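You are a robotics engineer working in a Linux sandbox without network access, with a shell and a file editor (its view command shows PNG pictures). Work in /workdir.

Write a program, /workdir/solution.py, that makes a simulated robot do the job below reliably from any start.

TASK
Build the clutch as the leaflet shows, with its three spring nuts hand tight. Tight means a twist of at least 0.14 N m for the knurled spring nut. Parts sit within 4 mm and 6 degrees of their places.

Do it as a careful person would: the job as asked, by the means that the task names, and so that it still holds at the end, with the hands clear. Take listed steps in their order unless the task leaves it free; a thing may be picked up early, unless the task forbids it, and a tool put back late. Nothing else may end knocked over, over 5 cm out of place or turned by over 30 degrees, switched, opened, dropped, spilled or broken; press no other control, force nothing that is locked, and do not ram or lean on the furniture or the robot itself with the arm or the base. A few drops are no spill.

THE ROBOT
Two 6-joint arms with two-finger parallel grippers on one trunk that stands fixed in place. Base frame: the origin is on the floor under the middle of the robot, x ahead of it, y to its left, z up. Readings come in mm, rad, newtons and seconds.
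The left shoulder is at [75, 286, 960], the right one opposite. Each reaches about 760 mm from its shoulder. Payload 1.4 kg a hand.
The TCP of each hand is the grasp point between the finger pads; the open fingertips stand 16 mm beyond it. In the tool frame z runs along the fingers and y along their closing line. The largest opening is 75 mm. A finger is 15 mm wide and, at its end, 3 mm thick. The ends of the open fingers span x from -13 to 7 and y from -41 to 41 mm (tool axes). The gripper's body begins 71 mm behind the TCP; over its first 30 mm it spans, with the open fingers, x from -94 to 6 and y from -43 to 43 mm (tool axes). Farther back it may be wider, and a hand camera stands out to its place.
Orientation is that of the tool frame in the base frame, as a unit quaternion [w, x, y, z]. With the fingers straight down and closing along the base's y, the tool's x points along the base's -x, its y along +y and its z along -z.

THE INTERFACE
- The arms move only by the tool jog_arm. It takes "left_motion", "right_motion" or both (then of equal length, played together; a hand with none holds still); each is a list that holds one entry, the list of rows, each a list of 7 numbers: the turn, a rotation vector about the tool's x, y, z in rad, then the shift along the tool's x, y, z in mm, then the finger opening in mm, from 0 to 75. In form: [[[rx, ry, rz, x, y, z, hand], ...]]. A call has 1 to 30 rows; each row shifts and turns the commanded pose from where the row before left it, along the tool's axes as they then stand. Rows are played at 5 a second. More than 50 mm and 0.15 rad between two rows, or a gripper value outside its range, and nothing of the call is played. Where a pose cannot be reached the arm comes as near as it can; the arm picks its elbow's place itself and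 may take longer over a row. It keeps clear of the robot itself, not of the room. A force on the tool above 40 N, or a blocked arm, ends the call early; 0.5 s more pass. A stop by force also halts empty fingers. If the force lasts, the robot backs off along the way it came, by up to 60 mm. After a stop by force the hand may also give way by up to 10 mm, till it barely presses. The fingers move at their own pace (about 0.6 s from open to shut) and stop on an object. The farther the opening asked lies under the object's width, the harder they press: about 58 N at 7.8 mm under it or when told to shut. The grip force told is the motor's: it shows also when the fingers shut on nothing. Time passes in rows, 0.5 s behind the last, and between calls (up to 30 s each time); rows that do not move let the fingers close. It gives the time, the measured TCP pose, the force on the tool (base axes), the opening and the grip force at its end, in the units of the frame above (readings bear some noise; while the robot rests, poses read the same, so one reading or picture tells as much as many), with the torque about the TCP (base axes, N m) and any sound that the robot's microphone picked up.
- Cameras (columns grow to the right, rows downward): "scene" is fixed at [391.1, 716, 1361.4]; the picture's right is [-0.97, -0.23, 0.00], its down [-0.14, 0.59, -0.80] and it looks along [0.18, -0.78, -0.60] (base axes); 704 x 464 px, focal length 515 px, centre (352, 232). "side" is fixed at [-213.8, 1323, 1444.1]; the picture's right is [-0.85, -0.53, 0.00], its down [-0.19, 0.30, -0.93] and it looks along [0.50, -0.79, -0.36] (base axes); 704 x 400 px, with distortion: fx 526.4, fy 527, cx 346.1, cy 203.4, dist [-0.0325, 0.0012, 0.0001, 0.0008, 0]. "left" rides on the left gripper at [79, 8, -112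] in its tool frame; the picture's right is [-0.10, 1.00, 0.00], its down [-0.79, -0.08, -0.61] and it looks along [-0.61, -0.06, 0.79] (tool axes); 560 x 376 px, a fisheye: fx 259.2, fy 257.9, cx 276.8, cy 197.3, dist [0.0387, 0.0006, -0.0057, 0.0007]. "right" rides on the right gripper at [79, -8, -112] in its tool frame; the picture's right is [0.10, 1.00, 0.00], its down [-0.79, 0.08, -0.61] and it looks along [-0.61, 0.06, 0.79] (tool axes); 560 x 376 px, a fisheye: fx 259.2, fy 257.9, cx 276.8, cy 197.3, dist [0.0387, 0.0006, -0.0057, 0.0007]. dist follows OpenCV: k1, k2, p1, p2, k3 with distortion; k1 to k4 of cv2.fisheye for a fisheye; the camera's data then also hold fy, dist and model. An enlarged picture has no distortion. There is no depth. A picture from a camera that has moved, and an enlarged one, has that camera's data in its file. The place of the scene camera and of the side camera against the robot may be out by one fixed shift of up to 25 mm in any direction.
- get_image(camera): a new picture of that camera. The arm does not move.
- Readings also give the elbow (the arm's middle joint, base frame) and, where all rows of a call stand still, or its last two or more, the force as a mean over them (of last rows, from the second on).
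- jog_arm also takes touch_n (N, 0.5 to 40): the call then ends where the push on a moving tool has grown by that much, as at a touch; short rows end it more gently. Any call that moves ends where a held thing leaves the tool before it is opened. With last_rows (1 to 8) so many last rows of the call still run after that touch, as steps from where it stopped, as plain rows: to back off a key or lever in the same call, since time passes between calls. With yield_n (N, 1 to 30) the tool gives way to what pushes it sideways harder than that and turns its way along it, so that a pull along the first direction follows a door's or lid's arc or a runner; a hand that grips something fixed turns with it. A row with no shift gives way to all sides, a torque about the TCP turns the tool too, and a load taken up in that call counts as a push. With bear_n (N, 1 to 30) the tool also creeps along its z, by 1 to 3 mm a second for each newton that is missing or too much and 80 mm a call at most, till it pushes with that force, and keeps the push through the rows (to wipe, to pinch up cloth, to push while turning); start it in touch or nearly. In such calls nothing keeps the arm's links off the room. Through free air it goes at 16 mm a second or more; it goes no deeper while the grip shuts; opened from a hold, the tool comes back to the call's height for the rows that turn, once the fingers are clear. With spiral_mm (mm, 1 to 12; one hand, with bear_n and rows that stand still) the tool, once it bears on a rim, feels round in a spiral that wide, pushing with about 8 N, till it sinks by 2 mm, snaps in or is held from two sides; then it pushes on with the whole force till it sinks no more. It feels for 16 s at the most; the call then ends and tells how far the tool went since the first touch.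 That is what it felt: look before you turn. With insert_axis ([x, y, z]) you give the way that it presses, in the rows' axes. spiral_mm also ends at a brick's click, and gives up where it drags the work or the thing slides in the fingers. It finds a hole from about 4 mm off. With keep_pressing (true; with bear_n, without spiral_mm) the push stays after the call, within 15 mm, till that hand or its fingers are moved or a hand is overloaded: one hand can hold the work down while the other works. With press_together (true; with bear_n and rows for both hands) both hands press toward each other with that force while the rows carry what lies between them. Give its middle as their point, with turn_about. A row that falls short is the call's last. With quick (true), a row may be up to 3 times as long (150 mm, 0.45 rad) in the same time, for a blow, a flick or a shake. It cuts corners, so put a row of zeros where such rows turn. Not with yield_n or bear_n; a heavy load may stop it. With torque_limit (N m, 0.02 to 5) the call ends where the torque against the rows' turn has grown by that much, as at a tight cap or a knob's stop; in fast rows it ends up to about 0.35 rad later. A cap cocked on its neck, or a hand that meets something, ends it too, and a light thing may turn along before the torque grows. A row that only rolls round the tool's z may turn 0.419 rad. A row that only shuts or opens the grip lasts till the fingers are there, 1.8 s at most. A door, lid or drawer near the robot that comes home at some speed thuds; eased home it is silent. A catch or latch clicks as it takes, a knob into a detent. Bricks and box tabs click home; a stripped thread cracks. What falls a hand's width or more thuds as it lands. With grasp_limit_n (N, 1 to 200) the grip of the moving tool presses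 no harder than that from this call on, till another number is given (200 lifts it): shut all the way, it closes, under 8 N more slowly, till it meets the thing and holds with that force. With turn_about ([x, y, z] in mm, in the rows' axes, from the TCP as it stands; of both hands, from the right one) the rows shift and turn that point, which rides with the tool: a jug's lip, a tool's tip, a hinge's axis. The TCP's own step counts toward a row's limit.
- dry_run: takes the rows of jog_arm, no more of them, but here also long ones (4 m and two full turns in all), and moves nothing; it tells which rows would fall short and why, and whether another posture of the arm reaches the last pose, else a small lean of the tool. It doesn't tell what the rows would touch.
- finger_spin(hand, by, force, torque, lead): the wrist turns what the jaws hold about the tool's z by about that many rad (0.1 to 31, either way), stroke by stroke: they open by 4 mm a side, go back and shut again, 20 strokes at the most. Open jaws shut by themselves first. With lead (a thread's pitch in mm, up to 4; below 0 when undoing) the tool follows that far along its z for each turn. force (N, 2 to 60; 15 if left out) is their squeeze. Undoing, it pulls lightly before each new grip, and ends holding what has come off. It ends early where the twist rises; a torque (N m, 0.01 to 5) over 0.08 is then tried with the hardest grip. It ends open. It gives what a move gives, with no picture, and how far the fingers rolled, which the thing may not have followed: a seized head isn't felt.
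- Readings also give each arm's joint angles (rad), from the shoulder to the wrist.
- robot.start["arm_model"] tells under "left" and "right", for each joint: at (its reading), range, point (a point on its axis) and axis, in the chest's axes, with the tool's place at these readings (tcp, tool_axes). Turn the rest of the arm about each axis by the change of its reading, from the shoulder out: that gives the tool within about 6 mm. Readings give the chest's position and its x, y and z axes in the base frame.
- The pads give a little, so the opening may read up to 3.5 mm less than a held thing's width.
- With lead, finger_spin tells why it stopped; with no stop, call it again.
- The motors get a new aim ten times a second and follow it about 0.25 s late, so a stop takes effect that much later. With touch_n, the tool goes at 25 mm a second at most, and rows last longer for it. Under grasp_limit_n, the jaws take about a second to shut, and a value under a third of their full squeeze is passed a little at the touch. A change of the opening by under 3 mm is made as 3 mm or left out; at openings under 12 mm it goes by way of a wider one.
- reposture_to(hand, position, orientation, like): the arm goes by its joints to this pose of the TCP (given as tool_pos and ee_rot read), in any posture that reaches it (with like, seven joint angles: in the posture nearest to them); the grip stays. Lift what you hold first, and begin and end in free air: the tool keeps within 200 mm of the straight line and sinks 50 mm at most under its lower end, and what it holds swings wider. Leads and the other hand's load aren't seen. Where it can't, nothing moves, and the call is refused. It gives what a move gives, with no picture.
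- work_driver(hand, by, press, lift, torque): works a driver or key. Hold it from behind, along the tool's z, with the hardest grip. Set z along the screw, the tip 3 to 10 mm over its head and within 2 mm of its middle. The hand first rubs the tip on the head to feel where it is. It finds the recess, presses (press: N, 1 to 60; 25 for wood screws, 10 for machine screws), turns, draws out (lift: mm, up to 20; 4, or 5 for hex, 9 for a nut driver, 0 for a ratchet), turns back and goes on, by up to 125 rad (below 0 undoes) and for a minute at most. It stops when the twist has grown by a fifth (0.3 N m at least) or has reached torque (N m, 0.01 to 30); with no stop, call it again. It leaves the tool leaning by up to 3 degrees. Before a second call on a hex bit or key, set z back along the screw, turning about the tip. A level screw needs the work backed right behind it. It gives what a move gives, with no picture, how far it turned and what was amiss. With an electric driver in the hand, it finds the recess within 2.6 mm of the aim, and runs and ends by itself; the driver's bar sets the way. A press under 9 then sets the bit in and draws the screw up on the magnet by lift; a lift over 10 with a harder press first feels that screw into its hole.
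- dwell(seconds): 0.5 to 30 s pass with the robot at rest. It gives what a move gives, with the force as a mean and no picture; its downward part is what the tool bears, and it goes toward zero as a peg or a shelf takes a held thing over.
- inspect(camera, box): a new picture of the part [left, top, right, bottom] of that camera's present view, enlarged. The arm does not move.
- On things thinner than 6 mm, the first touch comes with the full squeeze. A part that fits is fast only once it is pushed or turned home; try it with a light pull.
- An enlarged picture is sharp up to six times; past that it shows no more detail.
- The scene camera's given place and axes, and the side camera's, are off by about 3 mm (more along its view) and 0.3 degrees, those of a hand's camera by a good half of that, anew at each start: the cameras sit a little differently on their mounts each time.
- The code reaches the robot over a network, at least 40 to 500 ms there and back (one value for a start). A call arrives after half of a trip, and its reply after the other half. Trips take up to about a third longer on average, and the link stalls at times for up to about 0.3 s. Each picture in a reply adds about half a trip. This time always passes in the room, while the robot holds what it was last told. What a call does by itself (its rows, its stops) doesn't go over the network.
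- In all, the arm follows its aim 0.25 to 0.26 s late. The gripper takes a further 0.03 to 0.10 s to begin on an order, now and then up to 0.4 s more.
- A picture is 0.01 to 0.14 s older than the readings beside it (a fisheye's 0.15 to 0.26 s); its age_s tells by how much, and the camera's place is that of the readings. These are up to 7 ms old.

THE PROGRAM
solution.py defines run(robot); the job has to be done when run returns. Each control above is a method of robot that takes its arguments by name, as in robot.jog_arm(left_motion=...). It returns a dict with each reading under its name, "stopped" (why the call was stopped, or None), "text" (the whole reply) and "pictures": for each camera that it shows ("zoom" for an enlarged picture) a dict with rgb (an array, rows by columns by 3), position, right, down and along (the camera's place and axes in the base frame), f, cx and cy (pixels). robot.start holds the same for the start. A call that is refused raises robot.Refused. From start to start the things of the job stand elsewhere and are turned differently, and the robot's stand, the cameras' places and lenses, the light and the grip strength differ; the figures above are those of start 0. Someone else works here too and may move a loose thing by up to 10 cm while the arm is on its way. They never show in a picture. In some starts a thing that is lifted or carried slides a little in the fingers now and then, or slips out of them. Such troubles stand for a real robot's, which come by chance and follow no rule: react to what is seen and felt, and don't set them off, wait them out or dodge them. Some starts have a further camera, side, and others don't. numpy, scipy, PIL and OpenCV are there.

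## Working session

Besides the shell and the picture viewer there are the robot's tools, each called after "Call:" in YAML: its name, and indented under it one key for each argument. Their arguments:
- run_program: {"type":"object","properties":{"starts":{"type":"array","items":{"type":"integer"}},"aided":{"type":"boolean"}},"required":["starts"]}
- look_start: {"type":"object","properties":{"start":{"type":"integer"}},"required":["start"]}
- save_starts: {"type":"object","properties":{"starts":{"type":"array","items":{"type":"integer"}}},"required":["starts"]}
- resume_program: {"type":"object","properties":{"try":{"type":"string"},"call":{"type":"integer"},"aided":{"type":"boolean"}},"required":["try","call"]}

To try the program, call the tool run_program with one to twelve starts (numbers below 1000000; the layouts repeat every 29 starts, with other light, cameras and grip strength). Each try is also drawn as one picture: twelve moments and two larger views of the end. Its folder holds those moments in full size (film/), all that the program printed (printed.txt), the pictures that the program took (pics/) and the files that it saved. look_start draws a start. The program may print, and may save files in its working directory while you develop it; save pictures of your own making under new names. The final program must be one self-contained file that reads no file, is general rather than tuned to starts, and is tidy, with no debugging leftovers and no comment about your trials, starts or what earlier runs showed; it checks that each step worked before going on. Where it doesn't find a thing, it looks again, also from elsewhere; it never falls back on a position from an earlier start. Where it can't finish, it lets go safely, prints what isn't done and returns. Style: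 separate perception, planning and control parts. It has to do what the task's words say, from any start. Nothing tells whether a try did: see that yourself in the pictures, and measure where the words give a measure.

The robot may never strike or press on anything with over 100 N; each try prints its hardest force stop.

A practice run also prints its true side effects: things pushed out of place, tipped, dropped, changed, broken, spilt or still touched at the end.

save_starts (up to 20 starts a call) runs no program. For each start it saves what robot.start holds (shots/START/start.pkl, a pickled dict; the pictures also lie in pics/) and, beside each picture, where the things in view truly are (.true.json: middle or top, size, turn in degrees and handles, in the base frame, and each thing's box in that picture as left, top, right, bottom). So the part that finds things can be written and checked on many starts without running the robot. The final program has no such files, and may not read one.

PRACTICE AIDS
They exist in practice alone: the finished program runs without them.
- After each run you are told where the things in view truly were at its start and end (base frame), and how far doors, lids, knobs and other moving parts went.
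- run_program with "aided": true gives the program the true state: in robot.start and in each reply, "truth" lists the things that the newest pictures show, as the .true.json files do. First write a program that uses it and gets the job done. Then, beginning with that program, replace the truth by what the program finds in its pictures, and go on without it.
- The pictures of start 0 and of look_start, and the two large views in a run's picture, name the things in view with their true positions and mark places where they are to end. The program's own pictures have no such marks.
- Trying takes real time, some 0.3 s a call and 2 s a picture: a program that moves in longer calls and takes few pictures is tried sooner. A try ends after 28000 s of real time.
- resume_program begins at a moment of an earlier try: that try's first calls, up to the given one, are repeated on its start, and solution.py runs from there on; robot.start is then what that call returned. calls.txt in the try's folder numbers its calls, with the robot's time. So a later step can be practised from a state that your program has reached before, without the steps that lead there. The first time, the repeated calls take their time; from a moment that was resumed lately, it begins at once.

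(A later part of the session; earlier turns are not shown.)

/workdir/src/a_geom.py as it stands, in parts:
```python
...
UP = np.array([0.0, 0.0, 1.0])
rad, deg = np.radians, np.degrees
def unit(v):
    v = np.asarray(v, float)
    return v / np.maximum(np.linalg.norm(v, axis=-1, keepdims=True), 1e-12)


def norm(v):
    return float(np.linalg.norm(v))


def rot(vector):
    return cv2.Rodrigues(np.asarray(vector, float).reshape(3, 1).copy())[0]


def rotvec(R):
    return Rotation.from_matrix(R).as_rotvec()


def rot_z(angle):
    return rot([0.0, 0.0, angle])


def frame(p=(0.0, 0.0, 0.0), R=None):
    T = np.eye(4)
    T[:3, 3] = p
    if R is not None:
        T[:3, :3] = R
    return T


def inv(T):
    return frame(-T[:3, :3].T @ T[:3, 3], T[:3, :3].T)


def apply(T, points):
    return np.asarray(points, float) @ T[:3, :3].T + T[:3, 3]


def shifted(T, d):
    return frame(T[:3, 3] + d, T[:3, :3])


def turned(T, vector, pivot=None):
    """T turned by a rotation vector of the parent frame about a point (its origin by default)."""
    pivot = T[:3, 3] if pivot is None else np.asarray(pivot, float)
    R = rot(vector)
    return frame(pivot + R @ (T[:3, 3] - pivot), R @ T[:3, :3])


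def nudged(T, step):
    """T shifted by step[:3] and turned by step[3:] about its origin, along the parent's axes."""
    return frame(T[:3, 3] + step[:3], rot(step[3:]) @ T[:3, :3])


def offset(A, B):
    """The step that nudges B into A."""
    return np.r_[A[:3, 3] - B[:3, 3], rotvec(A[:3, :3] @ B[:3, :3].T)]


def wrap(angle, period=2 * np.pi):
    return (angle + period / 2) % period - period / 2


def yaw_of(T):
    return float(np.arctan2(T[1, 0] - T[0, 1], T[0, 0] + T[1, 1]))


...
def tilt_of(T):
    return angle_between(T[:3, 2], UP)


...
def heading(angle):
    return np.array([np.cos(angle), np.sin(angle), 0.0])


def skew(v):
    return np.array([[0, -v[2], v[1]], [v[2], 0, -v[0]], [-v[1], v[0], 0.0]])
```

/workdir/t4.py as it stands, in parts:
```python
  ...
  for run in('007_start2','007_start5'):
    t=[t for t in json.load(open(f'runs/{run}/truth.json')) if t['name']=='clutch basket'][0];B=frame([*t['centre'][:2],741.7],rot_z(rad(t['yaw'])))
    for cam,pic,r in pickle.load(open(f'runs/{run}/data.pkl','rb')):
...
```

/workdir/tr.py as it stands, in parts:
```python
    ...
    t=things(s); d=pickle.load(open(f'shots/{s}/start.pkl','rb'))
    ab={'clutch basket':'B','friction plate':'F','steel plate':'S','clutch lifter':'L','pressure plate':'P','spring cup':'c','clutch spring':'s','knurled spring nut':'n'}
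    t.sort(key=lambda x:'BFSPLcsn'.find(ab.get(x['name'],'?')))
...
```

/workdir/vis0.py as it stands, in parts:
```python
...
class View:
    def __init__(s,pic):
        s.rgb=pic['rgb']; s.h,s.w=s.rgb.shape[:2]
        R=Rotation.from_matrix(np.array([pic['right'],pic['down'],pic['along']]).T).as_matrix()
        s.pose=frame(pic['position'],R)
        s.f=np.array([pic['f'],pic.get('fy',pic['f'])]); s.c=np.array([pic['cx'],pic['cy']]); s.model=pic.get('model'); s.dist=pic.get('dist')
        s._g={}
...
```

View /workdir/tmp/a.png

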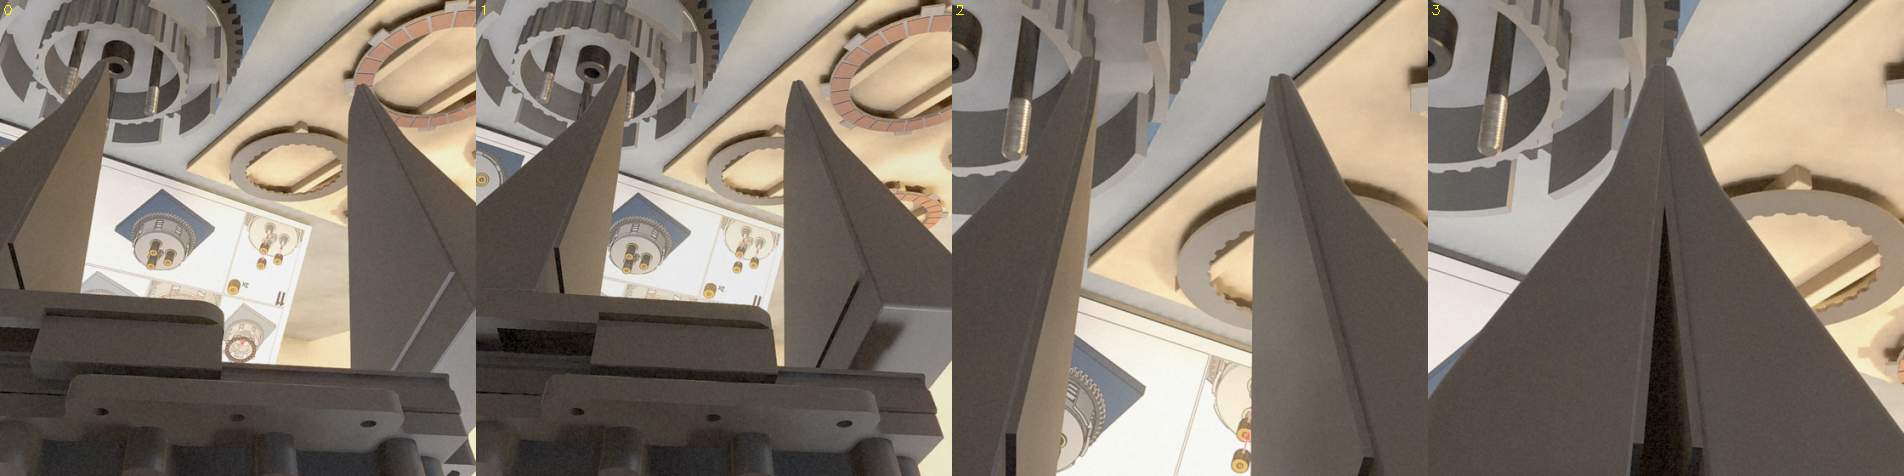

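```bash
cd /workdir; cat > src/b_shapes.py <<'E'
from a_geom import *


# ======================================================================================
# PART MODELS: edges to look for and solids that hide them; z is up from the underside
# ======================================================================================
TABLE_Z = 740.0
TRAY_Z = TABLE_Z + 9.0
RAIL_Z = TABLE_Z + 18.0
FLOOR, HUB_TOP, WALL_TOP, BOSS_TOP, STUD_TOP = 42.0, 63.7, 65.7, 55.2, 91.5
STUD_CIRCLE = 24.0
STUD_ANGLES = rad(np.array([90.0, 210.0, 330.0]))


def polar(r, a, z=0.0):
    return np.array([r * np.cos(a), r * np.sin(a), z])


STUDS = np.array([polar(STUD_CIRCLE, a) for a in STUD_ANGLES])


class Shape:
    """Crease edges (point, tangent, two face normals), upright cylinders and tube-shaped solids."""

    def __init__(self, name, height, radius):
        self.name, self.height, self.radius = name, height, radius
        self.creases = np.zeros((0, 4, 3))
        self.coarse = np.zeros(0, bool)
        self.cylinders, self.solids = [], []

    def crease(self, points, tangent, first, second, coarse=True):
        rows = np.stack([np.broadcast_to(v, points.shape) for v in (points, tangent, first, second)], 1)
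        self.creases = np.vstack([self.creases, rows])
        self.coarse = np.r_[self.coarse, np.full(len(rows), coarse)]

    def line(self, a, b, first, second, n, coarse=True):
        a, b = np.asarray(a, float), np.asarray(b, float)
        self.crease(a + (b - a) * ((np.arange(n) + 0.5) / n)[:, None], unit(b - a), first, second, coarse)

    def arc(self, r, z, outward, upward, n, span=(0.0, 2 * np.pi), centre=(0.0, 0.0, 0.0)):
        a = span[0] + (span[1] - span[0]) * (np.arange(n) + 0.5) / n
        radial = np.c_[np.cos(a), np.sin(a), 0 * a]
        self.crease(radial * r + z * UP + centre, np.cross(UP, radial), radial * outward, UP * upward)

    def teeth(self, count, radii, widths, phase, z, outward):
        pitch = 2 * np.pi / count
        outline = [(radii[0], -widths[0] / 2), (radii[1], -widths[1] / 2), (radii[1], widths[1] / 2),
                   (radii[0], widths[0] / 2), (radii[0], 1 - widths[0] / 2)]
        for i in range(count):
            corners = [polar(r, phase + (i + part) * pitch, z) for r, part in outline]
            for a, b in zip(corners, corners[1:]):
                self.line(a, b, outward * np.cross(unit(b - a), UP), UP, 1, coarse=False)

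    def cylinder(self, r, z0, z1, n, centre=(0.0, 0.0, 0.0)):
        self.cylinders.append((np.asarray(centre), r, z0 + (z1 - z0) * (np.arange(n) + 0.5) / n))

    def solid(self, r0, r1, z0, z1, centre=(0.0, 0.0, 0.0), keep=None):
        self.solids.append((np.asarray(centre), r0, r1, z0, z1, keep))

    def edges(self, eye):
        """Points, tangents and the coarse flag of the edges that face an eye in the shape's frame."""
        toward = unit(eye - self.creases[:, 0])
        facing = np.einsum("nk,nfk->nf", toward, self.creases[:, 2:]).max(1) > 0.08
        points, tangents, coarse = [self.creases[facing, 0]], [self.creases[facing, 1]], [self.coarse[facing]]
        for centre, r, heights in self.cylinders:
            away = (eye - centre)[:2]
            if norm(away) > 1.5 * r:
                for side in (-1, 1):
                    a = np.arctan2(away[1], away[0]) + side * np.arccos(r / norm(away))
                    points.append(centre + polar(r, a) + heights[:, None] * UP)
                    tangents.append(np.tile(UP, (len(heights), 1)))
                    coarse.append(np.ones(len(heights), bool))
        return np.vstack(points), np.vstack(tangents), np.concatenate(coarse)

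    def contains(self, points, margin=0.0):
        """Which points lie in the solids, grown by a margin."""
        inside = np.zeros(points.shape[:-1], bool)
        near = (points[..., 2] > -margin) & (points[..., 2] < self.height + margin)
        near &= np.hypot(points[..., 0], points[..., 1]) < self.radius + margin
        points = points[near]
        hit = np.zeros(len(points), bool)
        for centre, r0, r1, z0, z1, keep in self.solids:
            r = np.hypot(points[:, 0] - centre[0], points[:, 1] - centre[1])
            k = (points[:, 2] > z0 - margin) & (points[:, 2] < z1 + margin) & (r < r1 + margin)
            if r0:
                k &= r > r0 - margin
            if keep:
                k[k] = keep(points[k], margin)
            hit |= k
        inside[near] = hit
        return inside

    def hides(self, points, eye):
        """Which points (in the shape's frame) it hides from an eye."""
        rays = unit(eye - points)
        middle = np.array([0.0, 0.0, self.height / 2]) - points
        along = (middle * rays).sum(1)
        half = self.radius ** 2 + self.height ** 2 / 4 - (middle * middle).sum(1) + along ** 2
        crossing = np.flatnonzero((half > 0) & (along + np.sqrt(np.abs(half)) > 1))
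        hidden = np.zeros(len(points), bool)
        if len(crossing):
            half, along = np.sqrt(half[crossing]), along[crossing]
            first, last = np.maximum(along - half, 0.7), along + half
            steps = np.linspace(0, 1, 70 if self.radius > 30 else 30) ** 1.4
            t = first[:, None] + (last - first)[:, None] * steps
            hidden[crossing] = self.contains(points[crossing, None] + rays[crossing, None] * t[..., None], -0.25).any(1)
        return hidden


def on_sector(count, half_width, wanted):
    """A test for points within (or outside) evenly spaced radial strips."""
    def keep(points, margin):
        aside = np.abs(wrap(np.arctan2(points[:, 1], points[:, 0]), 2 * np.pi / count)) * 60.0
        return aside < half_width + margin if wanted else aside > half_width - margin
    return keep


def basket_shape():
    s = Shape("clutch basket", STUD_TOP, 114.0)
    for i in range(4):
        R = rot_z(i * np.pi / 2)
        s.line(R @ [80, -78, 13], R @ [80, 78, 13], R[:, 0], UP, 36)
    s.teeth(54, (67.17, 71.8), (0.6, 0.4), rad(1.667), 35.8, 1)
    slot = 7.755 / 60
    for i in range(8):
        span = (i * np.pi / 4 + slot, (i + 1) * np.pi / 4 - slot)
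        s.arc(62.35, WALL_TOP, 1, 1, 12, span)
        s.arc(58.58, WALL_TOP, -1, 1, 12, span)
        for a, side in zip(span, (-1, 1)):
            face = side * np.cross(UP, heading(a))
            s.line(polar(62.35, a, FLOOR), polar(62.35, a, WALL_TOP), heading(a), face, 8)
            s.line(polar(58.58, a, FLOOR), polar(58.58, a, WALL_TOP), -heading(a), face, 8)
            s.line(polar(58.58, a, WALL_TOP), polar(62.35, a, WALL_TOP), face, UP, 2)
    s.teeth(30, (39.86, 41.25), (0.7, 0.29), 0.0, HUB_TOP, 1)
    s.arc(36.5, HUB_TOP, -1, 1, 70)
    s.arc(36.5, FLOOR, -1, 1, 50)
    s.arc(8.95, BOSS_TOP, 1, 1, 24)
    s.arc(4.31, BOSS_TOP, -1, 1, 16)
    s.arc(8.95, FLOOR, 1, 1, 24)
    s.cylinder(8.95, FLOOR, BOSS_TOP, 5)
    for stud in STUDS * 1.004:
        s.cylinder(2.7, FLOOR, 79.0, 12, stud)
        s.cylinder(3.0, 79.0, STUD_TOP - 1, 8, stud)
        s.arc(2.1, STUD_TOP, 1, 1, 8, centre=stud)
        s.solid(0, 2.9, FLOOR, STUD_TOP - 0.3, stud)
    s.solid(0, 114, 0, 13, keep=lambda p, margin: np.abs(p[:, :2]).max(1) < 80 + margin)
    s.solid(0, 69.5, 27, 35.8)
    s.solid(0, 62.35, 13, FLOOR)
    s.solid(58.58, 62.35, FLOOR, WALL_TOP, keep=on_sector(8, 7.755, False))
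    s.solid(36.5, 40.2, FLOOR, HUB_TOP)
    s.solid(4.31, 8.95, FLOOR, BOSS_TOP)
    return s


def friction_shape():
    s = Shape("friction plate", 3.0, 62.0)
    s.arc(42.4, 2.5, -1, 1, 60)
    tab = np.arcsin(6.23 / 56)
    for i in range(8):
        R = rot_z(i * np.pi / 4)
        s.arc(56.0, 2.5, 1, 1, 8, (i * np.pi / 4 + tab, (i + 1) * np.pi / 4 - tab))
        s.line(R @ [61.45, -6.23, 2.5], R @ [61.45, 6.23, 2.5], R[:, 0], UP, 4)
        for side in (-1, 1):
            s.line(R @ [56, side * 6.23, 2.5], R @ [61.45, side * 6.23, 2.5], side * R[:, 1], UP, 3)
    for i in range(24):
        a = (i + 0.5) * np.pi / 12
        s.arc(54.95, 3.0, 0, 1, 2, (a - 0.111, a + 0.111))
        for side in (-1, 1):
            s.line(polar(43.5, a + side * 0.111, 3), polar(55, a + side * 0.111, 3), UP, UP, 3)
    s.solid(42.4, 56, 0, 2.7)
    s.solid(55, 61.5, 0, 2.7, keep=on_sector(8, 6.23, True))
    return s


def steel_shape():
    s = Shape("steel plate", 2.0, 56.0)
    s.arc(56.0, 2.0, 1, 1, 120)
    s.teeth(30, (42.78, 41.2), (0.71, 0.37), rad(6.0), 2.0, -1)
    s.coarse[:] = True
    s.solid(42.8, 56, 0, 2)
    return s


PLATE_TOP, KNOB_TOP, KNOB_CORNER = 14.0, 25.0, 7.55


def pressure_shape():
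    s = Shape("pressure plate", KNOB_TOP, 56.0)
    s.arc(56.0, PLATE_TOP, 1, 1, 100)
    s.arc(55.9, 0.0, 1, -1, 70)
    s.cylinder(56.0, 0.0, PLATE_TOP, 4)
    for hole in STUDS:
        s.arc(11.13, PLATE_TOP, -1, 1, 30, centre=hole)
        s.arc(11.13, PLATE_TOP - 3, -1, -1, 20, centre=hole)
    for i in range(6):
        a, b = rad(30 + 60 * i), rad(90 + 60 * i)
        face = heading((a + b) / 2)
        s.line(polar(KNOB_CORNER, a, KNOB_TOP), polar(KNOB_CORNER, b, KNOB_TOP), face, UP, 3)
        s.line(polar(KNOB_CORNER, a, PLATE_TOP), polar(KNOB_CORNER, b, PLATE_TOP), face, face, 3)
        s.line(polar(KNOB_CORNER, a, PLATE_TOP), polar(KNOB_CORNER, a, KNOB_TOP), face, heading(a - np.pi / 6), 3)
    s.solid(0, 56, PLATE_TOP - 3, PLATE_TOP,
            keep=lambda p, margin: np.linalg.norm(p[:, None, :2] - STUDS[:, :2], axis=2).min(1) > 11.13 - margin)
    s.solid(43, 55.9, 0, PLATE_TOP - 3)
    s.solid(0, 6.5, PLATE_TOP, KNOB_TOP)
    return s


def lifter_shape():
    s = Shape("clutch lifter", 20.0, 8.0)
    s.arc(8.0, 19.2, 1, 1, 30)
    s.arc(7.2, 20.0, 1, 1, 30)
    s.arc(8.0, 12.7, 1, -1, 30)
    s.arc(3.74, 0.3, 1, -1, 20)
    s.cylinder(3.74, 0.5, 12.7, 10)
    s.cylinder(8.0, 12.7, 19.2, 6)
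    s.solid(0, 3.74, 0, 12.7)
    s.solid(0, 8.0, 12.7, 19.4)
    return s


def cup_shape():
    s = Shape("spring cup", 21.5, 12.8)
    s.arc(12.8, 21.0, 1, 1, 44)
    s.arc(9.0, 21.5, -1, 1, 32)
    s.arc(10.4, 0.3, 1, -1, 36)
    s.arc(3.85, 1.5, -1, 1, 12)
    s.arc(3.85, 0.0, -1, -1, 12)
    s.cylinder(10.4, 0.5, 20.0, 12)
    s.solid(9.0, 10.4, 0, 21)
    s.solid(9.0, 12.8, 20.0, 21.3)
    s.solid(3.85, 10.4, 0, 1.5)
    return s


def spring_shape():
    s = Shape("clutch spring", 32.0, 8.0)
    for z, upward in ((31.0, 1), (1.0, -1)):
        s.arc(8.0, z, 1, upward, 36)
        s.arc(5.8, z, -1, upward, 20)
    s.cylinder(7.9, 1.0, 31.0, 18)
    s.solid(5.8, 7.9, 0.5, 31.5)
    return s


def nut_shape():
    s = Shape("knurled spring nut", 12.0, 9.2)
    for z, upward in ((12.0, 1), (0.0, -1)):
        s.arc(9.1, z, 1, upward, 40)
        s.arc(3.15, z, -1, upward, 18)
    s.cylinder(9.2, 0.0, 12.0, 10)
    s.solid(3.15, 9.1, 0, 12)
    return s


BASKET, FRICTION, STEEL, PRESSURE = basket_shape(), friction_shape(), steel_shape(), pressure_shape()
LIFTER, CUP, SPRING, NUT = lifter_shape(), cup_shape(), spring_shape(), nut_shape()
E
cat > src/c_vision.py <<'E'
from b_shapes import *


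# ======================================================================================
# PERCEPTION 1: cameras, and fitting a model's edges to a picture
# ======================================================================================
def sample(image, pixels):
    """Bilinear values of an image at an array of pixel coordinates."""
    grid = (pixels.reshape(pixels.shape[0], -1, 2) - 0.5).astype(np.float32)
    values = cv2.remap(image, grid, None, cv2.INTER_LINEAR, borderMode=cv2.BORDER_REPLICATE)
    return values.reshape(pixels.shape[:-1] + image.shape[2:])


class View:
    """A picture with its lens, the pose that was read for it and the pose that it is believed to have."""

    def __init__(self, camera, picture):
        self.camera = camera
        self.rgb = picture["rgb"]
        self.size = np.array(self.rgb.shape[1::-1])
        axes = np.array([picture["right"], picture["down"], picture["along"]]).T
        self.read_pose = frame(picture["position"], Rotation.from_matrix(axes).as_matrix())
        self.pose = self.read_pose
        self.focal = np.array([picture["f"], picture.get("fy", picture["f"])])
        self.centre = np.array([picture["cx"], picture["cy"]])
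        self.model, self.dist = picture.get("model"), picture.get("dist")
        self.blockers = []
        self.cache = {}

    @property
    def eye(self):
        return self.pose[:3, 3]

    def project(self, points, pose=None):
        q = apply(inv(self.pose if pose is None else pose), points)
        if self.model == "fisheye":
            r = np.maximum(np.hypot(q[..., 0], q[..., 1]), 1e-9)
            t = np.arctan2(r, q[..., 2])
            xy = q[..., :2] * (t * np.polyval(np.r_[self.dist[3::-1], 1], t * t) / r)[..., None]
        else:
            xy = q[..., :2] / np.maximum(q[..., 2:], 1e-3)
            if self.model:
                r2 = np.minimum((xy * xy).sum(-1, keepdims=True), 4.0)
                xy = xy * (1 + r2 * (self.dist[0] + r2 * self.dist[1]))
        return xy * self.focal + self.centre

    def covers(self, pixels, border=3):
        return ((pixels > border) & (pixels < self.size - border)).all(-1)

    def scale_at(self, point):
        """Pixels per mm at a point."""
        return self.focal[0] / max(float((point - self.eye) @ self.pose[:3, 2]), 20.0)

    def gradients(self, blur):
        if blur not in self.cache:
            image = np.log(cv2.GaussianBlur(self.rgb.astype(np.float32), (0, 0), blur) + 25)
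            self.cache[blur] = [cv2.Sobel(image, cv2.CV_32F, *order, scale=blur / 8) for order in ((1, 0), (0, 1))]
        return self.cache[blur]

    def orientations(self, spread):
        """Edge directions as doubled-angle vectors, evened out for contrast and then spread."""
        key = ("orientations", spread)
        if key not in self.cache:
            gx, gy = self.gradients(1.5)
            xx, yy, xy = (gx * gx).sum(2), (gy * gy).sum(2), (gx * gy).sum(2)
            level = cv2.GaussianBlur(np.sqrt(xx + yy), (0, 0), 4.5) + 0.015
            field = np.dstack([xx - yy, 2 * xy]) / (xx + yy + level ** 2)[..., None]
            self.cache[key] = cv2.GaussianBlur(field, (0, 0), spread)
        return self.cache[key]

    def hidden(self, points, blockers=()):
        out = np.zeros(len(points), bool)
        for shape, pose in (*self.blockers, *blockers):
            back = inv(pose)
            out[~out] = shape.hides(apply(back, points[~out]), apply(back, self.eye))
        return out

    def outline(self, shape, pose, blockers=(), coarse_only=False):
        """The visible edge points of a shape with their tangents, in the shape's frame."""
        points, tangents, coarse = shape.edges(apply(inv(pose), self.eye))
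        world = apply(pose, points)
        across = np.linalg.norm(np.cross(tangents @ pose[:3, :3].T, unit(world - self.eye)), axis=1)
        seen = self.covers(self.project(world)) & (across > 0.25) & (coarse | (not coarse_only))
        seen[seen] = ~self.hidden(world[seen], [(shape, pose), *blockers])
        return points[seen], tangents[seen]

    def trace(self, points, tangents, pose):
        """Pixels and image normals of edge points."""
        pixels = self.project(apply(pose, points))
        along = unit(self.project(apply(pose, points + 0.1 * tangents)) - pixels)
        return pixels, np.c_[-along[:, 1], along[:, 0]]

    def edge_candidates(self, pixels, normals, reach, blur):
        """For each point the offsets and strengths of the four best edges along its normal."""
        step = max(1.0, 0.7 * blur)
        offsets = np.arange(-int(reach / step) - 1, int(reach / step) + 2) * step
        gx, gy = (sample(g, pixels[:, None] + normals[:, None] * offsets[:, None]) for g in self.gradients(blur))
        across = ((gx * normals[:, :1, None] + gy * normals[:, 1:, None]) ** 2).sum(2)
        agreement = across / ((gx * gx + gy * gy).sum(2) + 1e-9)
        e = np.sqrt(across)
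        before, here, after = e[:, :-2], e[:, 1:-1], e[:, 2:]
        strength = ((here > before) & (here >= after)) * here ** 2 / (here ** 2 + 0.025 ** 2) * agreement[:, 1:-1] ** 4
        refined = offsets[1:-1] + step * np.clip(0.5 * (before - after) / np.minimum(before - 2 * here + after, -1e-9),
                                                 -0.5, 0.5)
        best = np.argsort(-strength, 1)[:, :4]
        return np.take_along_axis(refined, best, 1), np.take_along_axis(strength, best, 1)


class Fit:
    """A fitted pose, the share of its edges that were found, their count and the information that they give."""

    def __init__(self, pose, quality=0.0, count=0, information=np.zeros((6, 6)), surprise=0.0):
        self.pose, self.quality, self.count = pose, quality, count
        self.information, self.surprise = information, surprise

    @property
    def score(self):
        return self.quality - 0.002 * self.surprise


def spread(shift, turn_deg, R=np.eye(3)):
    """A pose covariance from standard deviations along and about the axes R."""
    sigma = np.r_[np.broadcast_to(shift, 3), rad(np.broadcast_to(turn_deg, 3))]
    axes = np.kron(np.eye(2), R)
    return axes @ np.diag(sigma ** 2) @ axes.T


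def lever(arm):
    """Maps a small motion about one point to the same motion about that point plus arm."""
    L = np.eye(6)
    L[:3, 3:] = -skew(arm)
    return L


def slide(view, shape, pose, reach_mm, blockers=()):
    """The pose shifted across the line of sight to where the shape's main edges match best."""
    points, tangents = view.outline(shape, pose, blockers, coarse_only=True)
    if len(points) < 12:
        return pose
    pixels, n = view.trace(points, tangents, pose)
    scale = view.scale_at(apply(pose, points.mean(0)))
    reach = int(min(reach_mm * scale, 260)) + 1
    cells = pixels.astype(int)
    low, high = cells.min(0), cells.max(0) + 1
    pattern = np.zeros((high[1] - low[1], high[0] - low[0], 2), np.float32)
    np.add.at(pattern, tuple((cells - low).T[::-1]), np.c_[n[:, 0] ** 2 - n[:, 1] ** 2, 2 * n[:, 0] * n[:, 1]])
    field = cv2.copyMakeBorder(view.orientations(3.0), *[reach] * 4, cv2.BORDER_CONSTANT)
    match = cv2.matchTemplate(field[low[1]:high[1] + 2 * reach, low[0]:high[0] + 2 * reach], pattern, cv2.TM_CCORR)
    move = np.array(cv2.minMaxLoc(match)[3]) - reach
    return shifted(pose, view.pose[:3, :2] @ move / scale)


WIDE = ((20, 2.5, 8.0), (10, 1.5, 4.0), (6, 1.2, 2.2), (4, 1.2, 1.3))
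NARROW = WIDE[1:]


def refine(views, shape, pose, prior, covariance, blockers=(), stages=NARROW):
    """Robust least squares on the distances from the shape's edges to the edges in one or more views."""
    stiffness = np.linalg.inv(covariance)
    for stage, (reach, blur, sigma) in enumerate(stages):
        if stage in (0, len(stages) - 1):
            outlines = [view.outline(shape, pose, blockers) for view in views]
        rows, offsets, strengths = [], [], []
        for view, (points, tangents) in zip(views, outlines):
            if len(points):
                pixels, normals = view.trace(points, tangents, pose)
                world = apply(pose, points)
                slope = np.stack([((view.project(world + 0.01 * e) - pixels) * normals).sum(1) for e in np.eye(3)], 1)
                rows.append(100 * np.c_[slope, np.cross(world - pose[:3, 3], slope)])
                found = view.edge_candidates(pixels, normals, reach, blur)
                offsets.append(found[0])
                strengths.append(found[1])
        if sum(map(len, rows)) < 15:
            return Fit(pose)
        J, offsets, strengths = np.vstack(rows), np.vstack(offsets), np.vstack(strengths)
        step, to_prior = np.zeros(6), offset(prior, pose)
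        for _ in range(10):
            miss = offsets - (J @ step)[:, None]
            pull = strengths * np.exp(-0.5 * (miss / sigma) ** 2)
            total = pull.sum(1)
            weight = total / (total + 0.15)
            information = (J.T * weight) @ J / (3 * sigma ** 2)
            gradient = J.T @ ((pull * miss).sum(1) / (total + 0.15)) / (3 * sigma ** 2)
            step += np.linalg.solve(information + stiffness, gradient + stiffness @ (to_prior - step))
        pose = nudged(pose, step)
    away = offset(pose, prior)
    return Fit(pose, float(weight.mean()), len(weight), information, float(away @ stiffness @ away))


def locate(view, shape, prior, covariance, blockers=(), guesses=None, good=1.0):
    """The best fit of a shape in a view, tried from its expected pose or from several guesses."""
    reach = 3 * np.sqrt(np.linalg.eigvalsh(covariance[:3, :3])[-1])
    best = Fit(prior)
    for guess in guesses or [prior]:
        starts = [guess]
        slid = slide(view, shape, guess, reach, blockers)
        if norm(slid[:3, 3] - guess[:3, 3]) * view.scale_at(guess[:3, 3]) > 3:
            starts.insert(0, slid)
        for start, stages in itertools.product(starts, (NARROW, WIDE)):
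            fit = refine([view], shape, start, prior, covariance, blockers, stages)
            if fit.score > best.score:
                best = fit
            if best.score > good:
                break
        if best.score > good:
            break
    return refine([view], shape, best.pose, prior, covariance, blockers, NARROW[1:]) if best.count else best
E
cat > src/d_arm.py <<'E'
from c_vision import *


# ======================================================================================
# ARM MODEL: kinematics, the hand's body, and a filter that learns how the readings err
# ======================================================================================
MOVING_JOINTS = [0, 1, 3, 4, 5, 6]


class Kinematics:
    def __init__(self, model, chest):
        self.home = np.array(model["at"])[MOVING_JOINTS]
        self.limits = np.array(model["range"])[MOVING_JOINTS].T
        self.points = apply(chest, np.array(model["point"])[MOVING_JOINTS])
        self.axes = unit(np.array(model["axis"])[MOVING_JOINTS]) @ chest[:3, :3].T
        self.tool = chest @ frame(model["tcp"], Rotation.from_matrix(np.array(model["tool_axes"]).T).as_matrix())
        self.base = self.points[0]

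    def chain(self, q):
        """The tool's pose with each joint's axis and a point on it."""
        R, t = np.eye(3), np.zeros(3)
        axes, points = np.empty((6, 3)), np.empty((6, 3))
        for i in range(6):
            axes[i], points[i] = R @ self.axes[i], R @ self.points[i] + t
            R = R @ rot(self.axes[i] * (q[i] - self.home[i]))
            t = points[i] - R @ self.points[i]
        return frame(t, R) @ self.tool, axes, points

    def forward(self, q):
        return self.chain(q)[0]

    def jacobian(self, q):
        T, axes, points = self.chain(q)
        return T, np.vstack([np.cross(axes, T[:3, 3] - points).T, axes.T])

    def solve(self, target, seed=None):
        """Joint angles for a tool pose, or None where the arm does not reach."""
        q = np.array([0.0, 0.7, 1.2, 0.8, 1.57, 0.0]) if seed is None else np.array(seed, float)
        weight = np.array([1, 1, 1, 200, 200, 200.0])
        for _ in range(30):
            T, J = self.jacobian(q)
            miss, J = weight * offset(target, T), J * weight[:, None]
            if norm(miss) < 0.02:
                return q
            step = np.linalg.solve(J.T @ J + 4 * np.eye(6), J.T @ miss)
            q = q + step * min(1.0, 0.5 / np.abs(step).max())
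            q[2] = max(q[2], 0.2)
        return None

    def margin(self, q):
        """The angle left to the nearest joint stop or to the stretched elbow."""
        if q is None:
            return -1.0
        return float(min((q - self.limits[0]).min(), (self.limits[1] - q).min(), 0.5 * (q[2] - 0.35)))


class ArmErrors:
    """How an arm's true pose departs from its reading, as a function of a parameter vector."""

    JOINT, SAG, GAIN, BASE, TOOL, MOUNT, LOCAL = (slice(0, 6), slice(6, 12), slice(12, 18), slice(18, 24),
                                                  slice(24, 30), slice(30, 36), slice(36, 42))
    SIGMA = np.r_[rad([0.7, 0.8, 1.0, 3.5, 2.5, 3.0]), rad([0.01, 0.6, 0.6, 1.5, 1.0, 0.01]), rad([0.4] * 6),
                  [9, 7, 6], rad([0.4] * 3), [2.5] * 3, rad([0.2, 0.2, 0.5]),
                  [1.3, 1.3, 2.0], rad([0.15] * 3), [0.8] * 3, rad([0.15] * 3)]
    TYPICAL = np.array([0.5, 0.6, 1.3, 0.7, 1.57, 0.0])

    def __init__(self, kinematics):
        self.kinematics = kinematics

    def tool(self, x, q, read):
        nominal, J = self.kinematics.jacobian(q)
        weight_arm = nominal[:3, :3] @ [-44.0, 0.0, -120.0]
        load = (J[2] + np.cross(J[3:].T, weight_arm)[:, 2]) / 300.0
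        bent = self.kinematics.forward(q + x[self.JOINT] + x[self.SAG] * load + x[self.GAIN] * (q - self.TYPICAL))
        T = bent @ inv(nominal) @ read @ nudged(np.eye(4), x[self.TOOL])
        T = shifted(turned(T, x[self.BASE][3:], self.kinematics.base), x[self.BASE][:3])
        return nudged(T, x[self.LOCAL])

    def camera(self, x, q, read, read_camera):
        return self.tool(x, q, read) @ inv(read) @ read_camera @ nudged(np.eye(4), x[self.MOUNT])


class Calibration:
    """A Kalman filter over the errors of both arms and of the fixed cameras, and the basket's place."""

    FIXED_SIGMA = np.r_[[14.0] * 3, rad([0.35] * 3)]

    def __init__(self, kinematics):
        self.errors = {name: ArmErrors(k) for name, k in kinematics.items()}
        sigmas = {"left": ArmErrors.SIGMA, "right": ArmErrors.SIGMA, "scene": self.FIXED_SIGMA,
                  "side": self.FIXED_SIGMA, "basket": np.ones(3)}
        ends = np.cumsum([len(s) for s in sigmas.values()])
        self.index = {name: np.arange(end - len(s), end) for (name, s), end in zip(sigmas.items(), ends)}
        self.x = np.zeros(ends[-1])
        self.P = np.diag(np.concatenate(list(sigmas.values())) ** 2)

    def tool(self, name, q, read):
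        return self.errors[name].tool(self.x[self.index[name]], q, read)

    def camera(self, view, x=None):
        x = self.x[self.index[view.camera]] if x is None else x
        if view.camera in self.errors:
            return self.errors[view.camera].camera(x, view.q, view.read_tool, view.read_pose)
        return nudged(view.read_pose, x)

    def camera_jacobian(self, view, point):
        """How a point fixed to the camera moves and turns with each state."""
        index, pose = self.index[view.camera], self.camera(view)
        H = np.zeros((6, len(self.x)))
        for i, step in zip(index, np.eye(len(index)) * 1e-4):
            H[:, i] = offset(self.camera(view, self.x[index] + step), pose) * 1e4
        return lever(point - pose[:3, 3]) @ H

    def doubt(self, view, point):
        """The covariance that the camera's own uncertainty lends to a thing seen at a point."""
        H = self.camera_jacobian(view, point)
        return H @ self.P @ H.T

    def travelled(self, name, distance):
        """The local part of an arm's error fades as the arm moves."""
        index = self.index[name][ArmErrors.LOCAL]
        kept = np.exp(-distance / 150.0)
        self.x[index] *= kept
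        self.P[index] *= kept
        self.P[:, index] *= kept
        self.P[index, index] += (1 - kept ** 2) * ArmErrors.SIGMA[ArmErrors.LOCAL] ** 2

    @property
    def basket(self):
        x, y, yaw = self.x[self.index["basket"]]
        return frame([x, y, TABLE_Z], rot_z(yaw))

    def set_basket(self, pose, shift=10.0, turn_deg=4.0):
        index = self.index["basket"]
        self.x[index] = [pose[0, 3], pose[1, 3], yaw_of(pose)]
        self.P[index] = self.P[:, index] = 0.0
        self.loosen_basket(shift, turn_deg)

    def loosen_basket(self, shift, turn_deg):
        index = self.index["basket"]
        self.P[index, index] += np.array([shift, shift, rad(turn_deg)]) ** 2

    def basket_jacobian(self, view):
        H = -self.camera_jacobian(view, self.basket[:3, 3])
        H[[0, 1, 5], self.index["basket"]] = 1.0
        return H

    def basket_doubt(self, view):
        H = self.basket_jacobian(view)
        return H @ self.P @ H.T

    def update(self, H, innovation, noise):
        gain = self.P @ H.T @ np.linalg.inv(H @ self.P @ H.T + noise)
        self.x += gain @ innovation
        self.P = self.P - gain @ H @ self.P
        self.P = (self.P + self.P.T) / 2

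    def absorb(self, view, fit, expected, jacobian, slack):
        """Learn from a fit that should have had the expected pose; the view's pose follows."""
        relative = inv(view.pose) @ fit.pose
        noise = np.linalg.inv(fit.information + np.diag([1e-4] * 3 + [1.0] * 3)) + slack
        x, P = self.x.copy(), self.P.copy()
        for _ in range(2):
            H = jacobian()
            innovation = offset(self.camera(view) @ relative, expected()) + H @ (self.x - x)
            self.x, self.P = x.copy(), P.copy()
            self.update(H, innovation, noise)
        view.pose = self.camera(view)
        fit.pose = view.pose @ relative

    def see_basket(self, view, fit):
        self.absorb(view, fit, lambda: self.basket, lambda: self.basket_jacobian(view), spread(0.1, 0.05))

    def see_level(self, view, fit, height):
        """Learn from a thing that lies flat at a known height."""
        level = frame([*fit.pose[:2, 3], height], rot_z(yaw_of(fit.pose)))
        self.absorb(view, fit, lambda: level, lambda: -self.camera_jacobian(view, level[:3, 3]),
                    spread([300, 300, 0.5], [0.15, 0.15, 300]))
E
cat > src/e_control.py <<'E'
from d_arm import *


# ======================================================================================
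# CONTROL 1: moving one arm by true poses and taking pictures
# ======================================================================================
def tool_axes(azimuth, pitch, roll=0.0):
    """Fingers that lean from straight down by pitch toward the azimuth; with no roll they close level."""
    return rot_z(azimuth) @ rot([0, -pitch, 0]) @ rot_z(roll) @ np.diag([-1.0, 1.0, -1.0])


class Arm:
    def __init__(self, rig, name, kinematics):
        self.rig, self.name, self.kinematics = rig, name, kinematics
        self.read = None
        self.note(rig.robot.start)
        self.command, self.opening = self.read, min(self.gap, 75.0)
        self.lens = View(name, rig.robot.start["pictures"][name])
        self.mount = inv(self.read) @ self.lens.read_pose

    def note(self, reply):
        name = self.name
        self.q = np.array(reply[name + "_joint angles"])[MOVING_JOINTS]
        read = frame(reply[name + "_tool_pos"], self.kinematics.forward(self.q)[:3, :3])
        if self.read is not None:
            moved = offset(read, self.read)
            self.rig.calibration.travelled(name, max(0.0, norm(moved[:3]) + 200 * norm(moved[3:]) - 0.4))
        self.read = read
        self.gap, self.grip = reply[name + "_finger_gap"], reply[name + "_grasp_force"]
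        self.force, self.torque = np.array(reply[name + "_wrist_force"]), np.array(reply[name + "_wrist_torque"])

    @property
    def pose(self):
        return self.rig.calibration.tool(self.name, self.q, self.read)

    def reading_for(self, pose, seed=None):
        """The joint angles and the reading at which the tool truly has a pose, or None."""
        q = self.q if seed is None else seed
        read = self.kinematics.forward(q)
        for _ in range(4):
            read = read @ inv(self.rig.calibration.tool(self.name, q, read)) @ pose
            q = self.kinematics.solve(read, q)
            if q is None:
                return None, None
        return q, read

    def play(self, commands, openings=None, **options):
        """Send commanded poses (in the frame of the readings) as rows; True if none was cut short."""
        openings = [self.opening] * len(commands) if openings is None else openings
        for first in range(0, len(commands), 30):
            rows, last = [], self.command
            for pose, opening in zip(commands[first:first + 30], openings[first:first + 30]):
                step = inv(last) @ pose
                rows.append([*map(float, rotvec(step[:3, :3])), *map(float, step[:3, 3]), float(opening)])
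                last = pose
            reply = self.rig.call("jog_arm", **{self.name + "_motion": [rows]}, **options)
            self.command, self.opening = last, rows[-1][6]
            if reply["stopped"] or any("out of reach" in key for key in reply):
                self.command = self.read
                return False
        return True

    def straight(self, goal, step=25.0, turn=0.1, start=None):
        """Commands on a straight line from the present command to a goal."""
        start = self.command if start is None else start
        way = offset(goal, start)
        count = int(max(1, np.ceil(norm(way[:3]) / step), np.ceil(norm(way[3:]) / turn)))
        return [nudged(start, way * (i + 1) / count) for i in range(count)]

    def swept(self, goal_q, start_q=None, step=35.0):
        """Commands along a straight line in joint space, eased at both ends."""
        if start_q is None:
            start_q = self.kinematics.solve(self.command, self.q)
            start_q = self.q if start_q is None else start_q
        fine = [self.kinematics.forward(start_q + (goal_q - start_q) * t) for t in np.linspace(0, 1, 9)]
        hops = np.array([offset(b, a) for a, b in zip(fine, fine[1:])])
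        longest = max(np.linalg.norm(hops[:, :3], axis=1).max() / step, np.linalg.norm(hops[:, 3:], axis=1).max() / 0.11)
        t = np.linspace(0, 1, int(np.ceil(8 * 1.25 * longest)) + 2)[1:]
        return [self.kinematics.forward(start_q + (goal_q - start_q) * s) for s in t - np.sin(2 * np.pi * t) / (8 * np.pi)]

    def set_opening(self, opening, **options):
        return self.play([self.command], [opening], **options)


class Rig:
    """The robot with its two arms, its cameras and what has been learnt about them."""

    def __init__(self, robot):
        self.robot = robot
        start = robot.start
        chest = frame(start["chest position"], Rotation.from_matrix(np.array(start["chest axes"]).T).as_matrix())
        kinematics = {name: Kinematics(start["arm_model"][name], chest) for name in ("left", "right")}
        self.calibration = Calibration(kinematics)
        self.arms = {name: Arm(self, name, k) for name, k in kinematics.items()}
        self.fixed = {name: View(name, picture) for name, picture in start["pictures"].items()
                      if name in ("scene", "side")}
        self.reply = start

    def call(self, tool, **arguments):
        self.reply = getattr(self.robot, tool)(**arguments)
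        for arm in self.arms.values():
            arm.note(self.reply)
        return self.reply

    def register(self, view):
        if view.camera in self.arms:
            arm = self.arms[view.camera]
            view.q, view.read_tool = arm.q, view.read_pose @ inv(arm.mount)
        view.pose = self.calibration.camera(view)
        return view

    def picture(self, camera):
        return self.register(View(camera, self.robot.get_image(camera=camera)["pictures"][camera]))

    def zoom(self, camera, points, padding=8.0):
        """An enlarged picture that holds the points with some padding (mm), or None if they are out of view."""
        if camera in self.arms:
            arm = self.arms[camera]
            lens, pose = arm.lens, arm.pose @ arm.mount
        else:
            lens = self.fixed[camera]
            pose = self.calibration.camera(lens)
        points = np.atleast_2d(points)
        pixels = lens.project(points, pose)
        pad = padding * lens.focal[0] / np.linalg.norm(points - pose[:3, 3], axis=1).min()
        low, high = np.maximum(pixels.min(0) - pad, 0), np.minimum(pixels.max(0) + pad, lens.size)
        if (high - low).min() < 8:
            return None
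        box = [int(low[0]), int(low[1]), int(np.ceil(high[0])), int(np.ceil(high[1]))]
        return self.register(View(camera, self.robot.inspect(camera=camera, box=box)["pictures"]["zoom"]))
E
cat > dev.py <<'E'
"""development helpers (not part of the solution)"""
import sys,pickle,json,time,os
sys.path.insert(0,'/workdir/src')
from e_control import *
np.set_printoptions(precision=2,suppress=True,linewidth=200)
_log=None
def log(*a):
    global _log
    if _log is None: _log=open('log.txt','w')
    print(*[('%.2f'%x if isinstance(x,float) else x) for x in a],file=_log,flush=True)
def fmt(e): return '%s %s'%(np.round(e[:3],2),np.round(deg(e[3:]),2))
def fpose(T): return '%s tilt %.1f yaw %.1f'%(np.round(T[:3,3],1),deg(tilt_of(T)),deg(yaw_of(T)))
def draw(v,items,scale=1,blockers=(),gamma=.7):
    im=cv2.resize((255*(v.rgb[...,::-1]/255)**gamma).astype(np.uint8),None,fx=scale,fy=scale,interpolation=cv2.INTER_CUBIC)
    for k,(S,T) in enumerate(items):
        P,Tn=v.outline(S,T,list(blockers)+[x for j,x in enumerate(items) if j!=k])
        if not len(P):continue
        u,n=v.trace(P,Tn,T)
        for a,m in zip(u*scale-.5,n):
            t=np.array([m[1],-m[0]])*1.5;cv2.line(im,tuple(((a-t)*16).astype(int)),tuple(((a+t)*16).astype(int)),[(0,255,0),(255,0,255),(0,255,255),(255,255,0)][k%4],1,cv2.LINE_AA,4)
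    return im
_n=[0]
def snap(name,v,items=(),**k):
    _n[0]+=1;os.makedirs('dbg',exist_ok=True);cv2.imwrite(f'dbg/{_n[0]:03d}_{name}.jpg',draw(v,items,**k))
def keep(name,v,**extra):
    os.makedirs('views',exist_ok=True);c=v.cache;v.cache={};b=v.blockers;v.blockers=[];pickle.dump((v,extra),open(f'views/{name}.pkl','wb'));v.cache=c;v.blockers=b
def ring_points(T,r,zs): return apply(T,[polar(r,a,z) for a in np.arange(12)*np.pi/6 for z in zs])
def truth_pose(t): return frame([*t['centre'][:2],t['foot_top_z'][0]],rot_z(rad(t['yaw'])))
def go(arm,T,opening=None,**kw):
    q,read=arm.reading_for(T,ArmErrors.TYPICAL); assert q is not None and arm.kinematics.margin(q)>-.1,(q,T)
    c=arm.swept(q);c+=[c[-1]]*2
    return arm.play(c,None if opening is None else [opening]*len(c),**kw)
def line(arm,T,step=10,**kw):
    q,read=arm.reading_for(T); assert q is not None
    return arm.play(arm.straight(read,step),**kw)
def see_basket(rig,cam,blockers=(),name=None):
    cal=rig.calibration
    v=rig.zoom(cam,ring_points(cal.basket,70,(30,80)),10)
    fit=locate(v,BASKET,cal.basket,cal.basket_doubt(v)+spread(.3,.1),blockers,good=.62)
    e=offset(fit.pose,cal.basket)
    if fit.quality>.5: cal.see_basket(v,fit)
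    log('basket',cam,fit.quality,fit.count,'innov',fmt(e),'now',fpose(cal.basket))
    if name: snap(name,v,[(BASKET,fit.pose)])
    return v,fit
def azim(arm,p): d=np.asarray(p)-arm.kinematics.base; return np.arctan2(d[1],d[0])
E
cat > solution.py <<'E'
import sys; sys.path.insert(0,'/workdir')
from dev import *
def run(robot):
    rig=Rig(robot);cal=rig.calibration;R=rig.arms['right']
    B=truth_pose([t for t in robot.start['truth'] if t['name']=='clutch basket'][0]);cal.set_basket(B,.5,.5);b=B[:3,3]
    see_basket(rig,'scene')
    az=azim(R,b)
    for d,z,da,p in((-120,170,0,15),(-60,130,30,30),(-60,130,-30,30),(-20,115,0,35)):
        go(R,frame(b+d*heading(az)+z*UP,tool_axes(az+rad(da),rad(p))));see_basket(rig,'right')
    # play and small moves
    def true():
        v=rig.zoom('right',ring_points(cal.basket,60,(50,80)),5);f=locate(v,BASKET,cal.basket,spread(2,1),good=.6)
        return cal.basket@inv(f.pose)@R.pose
    t0=true();r0=R.read;c0=R.command
    for d in [(0,0,-4),(0,0,4),(0,0,4),(0,0,-4),(3,0,0),(-3,0,0),(-3,0,0),(3,0,0),(0,3,0),(0,-3,0),(0,-3,0),(0,3,0),(0,0,20),(0,0,-20),(0,20,0),(0,-20,0)]:
        R.play(R.straight(shifted(R.command,d),5)+[shifted(R.command,d)]*2);t=true()
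        log(d,'read-cmd',fmt(offset(R.read,R.command)),'true-read',fmt(offset(t,t0)-offset(R.read,r0)),R.force)
    # finger profile
    eye=cal.camera(rig.fixed['scene'])[:3,3]
    for k,(da,g) in enumerate(((0,0),(75,40))):
        p=b+[-100,-30,130];d=eye-p;a=np.arctan2(d[1],d[0])-np.pi/2+rad(da)
        go(R,frame(p,tool_axes(a,rad(10))),g);see_basket(rig,'right')
        v=rig.zoom('scene',[apply(R.pose,x) for x in([0,0,20],[-60,0,-80],[30,0,-80])],15);keep(f'finger{k}',v,tool=R.pose,gap=R.gap)
        v=rig.zoom('scene',[apply(R.pose,x) for x in([0,0,20],[-100,0,-150],[110,0,-130])],15);keep(f'hand{k}',v,tool=R.pose,gap=R.gap)
    # touch the table
    p=b+[-135,0,40];go(R,frame(p+[0,0,60],tool_axes(az,rad(30))),0);line(R,frame(p,tool_axes(az,rad(30))));see_basket(rig,'right')
    for tn in(3,6):
        ok=R.play(R.straight(shifted(R.command,[0,0,-36]),2),touch_n=tn);log(rig.reply['text']);log(ok,R.pose[:3,3],R.force)
        R.play([R.command]*3);log('rest',R.pose[:3,3],R.force)
        for i in range(3):
            R.play([shifted(R.command,[0,0,-2])]*3);log('push',R.pose[:3,3],R.force)
        R.play(R.straight(shifted(R.command,[0,0,26]),5));log('up',R.pose[:3,3],offset(R.read,R.command)[:3])
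    # pull the basket by the inside of its hub wall
    T=frame(apply(cal.basket,[0,0,0])+[-50,0,120],tool_axes(az,rad(25)));line(R,shifted(R.pose,[0,0,90]));go(R,T)
    see_basket(rig,'right')
E
```

```text
(no output)
```

Call:
run_program:
  starts: [2]
  aided: true

```text
start 2: the program ran to its end; ended at 84 s after 68 calls; force stops 0; side effects: none; picture: runs/008_start2/film.png
truly, at the start (base frame, mm): clutch basket middle [558.0, -1.0, 786.0], turned -74.0 degrees; friction plate middle [475.0, 190.0, 760.0], turned -89.0 degrees; steel plate middle [472.0, 340.0, 759.0], turned -89.0 degrees; friction plate middle [622.0, 343.0, 760.0], turned -89.0 degrees; steel plate middle [625.0, 193.0, 759.0], turned -89.0 degrees; friction plate middle [620.0, -190.0, 760.0], turned -90.0 degrees; clutch lifter middle [522.0, -347.0, 759.0], turned -39.0 degrees; pressure plate middle [620.0, -340.0, 770.0], turned -90.0 degrees; spring cup middle [414.0, -184.0, 760.0], turned -64.0 degrees; clutch spring middle [457.0, -175.0, 765.0], turned 125.0 degrees; spring cup middle [499.0, -215.0, 760.0], turned -157.0 degrees; clutch spring middle [433.0, -389.0, 765.0], turned 91.0 degrees; spring cup middle [533.0, -390.0, 760.0], turned 155.0 degrees; clutch spring middle [533.0, -278.0, 765.0], turned -80.0 degrees; knurled spring nut middle [416.0, -128.0, 755.0], turned 31.0 degrees; knurled spring nut middle [406.0, -355.0, 755.0], turned -61.0 degrees
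truly, at the end (base frame, mm): clutch basket middle [558.0, -1.0, 786.0], turned -74.0 degrees; friction plate middle [475.0, 190.0, 760.0], turned -89.0 degrees; steel plate middle [472.0, 340.0, 759.0], turned -89.0 degrees; friction plate middle [622.0, 343.0, 760.0], turned -89.0 degrees; steel plate middle [625.0, 193.0, 759.0], turned -89.0 degrees; friction plate middle [620.0, -190.0, 760.0], turned -90.0 degrees; clutch lifter middle [522.0, -347.0, 759.0], turned -39.0 degrees; pressure plate middle [620.0, -340.0, 770.0], turned -90.0 degrees; spring cup middle [414.0, -184.0, 760.0], turned -64.0 degrees; clutch spring middle [457.0, -175.0, 765.0], turned 125.0 degrees; spring cup middle [499.0, -215.0, 760.0], turned -157.0 degrees; clutch spring middle [433.0, -389.0, 765.0], turned 91.0 degrees; spring cup middle [533.0, -390.0, 760.0], turned 155.0 degrees; clutch spring middle [533.0, -278.0, 765.0], turned -80.0 degrees; knurled spring nut middle [416.0, -128.0, 755.0], turned 31.0 degrees; knurled spring nut middle [406.0, -355.0, 755.0], turned -61.0 degrees
```

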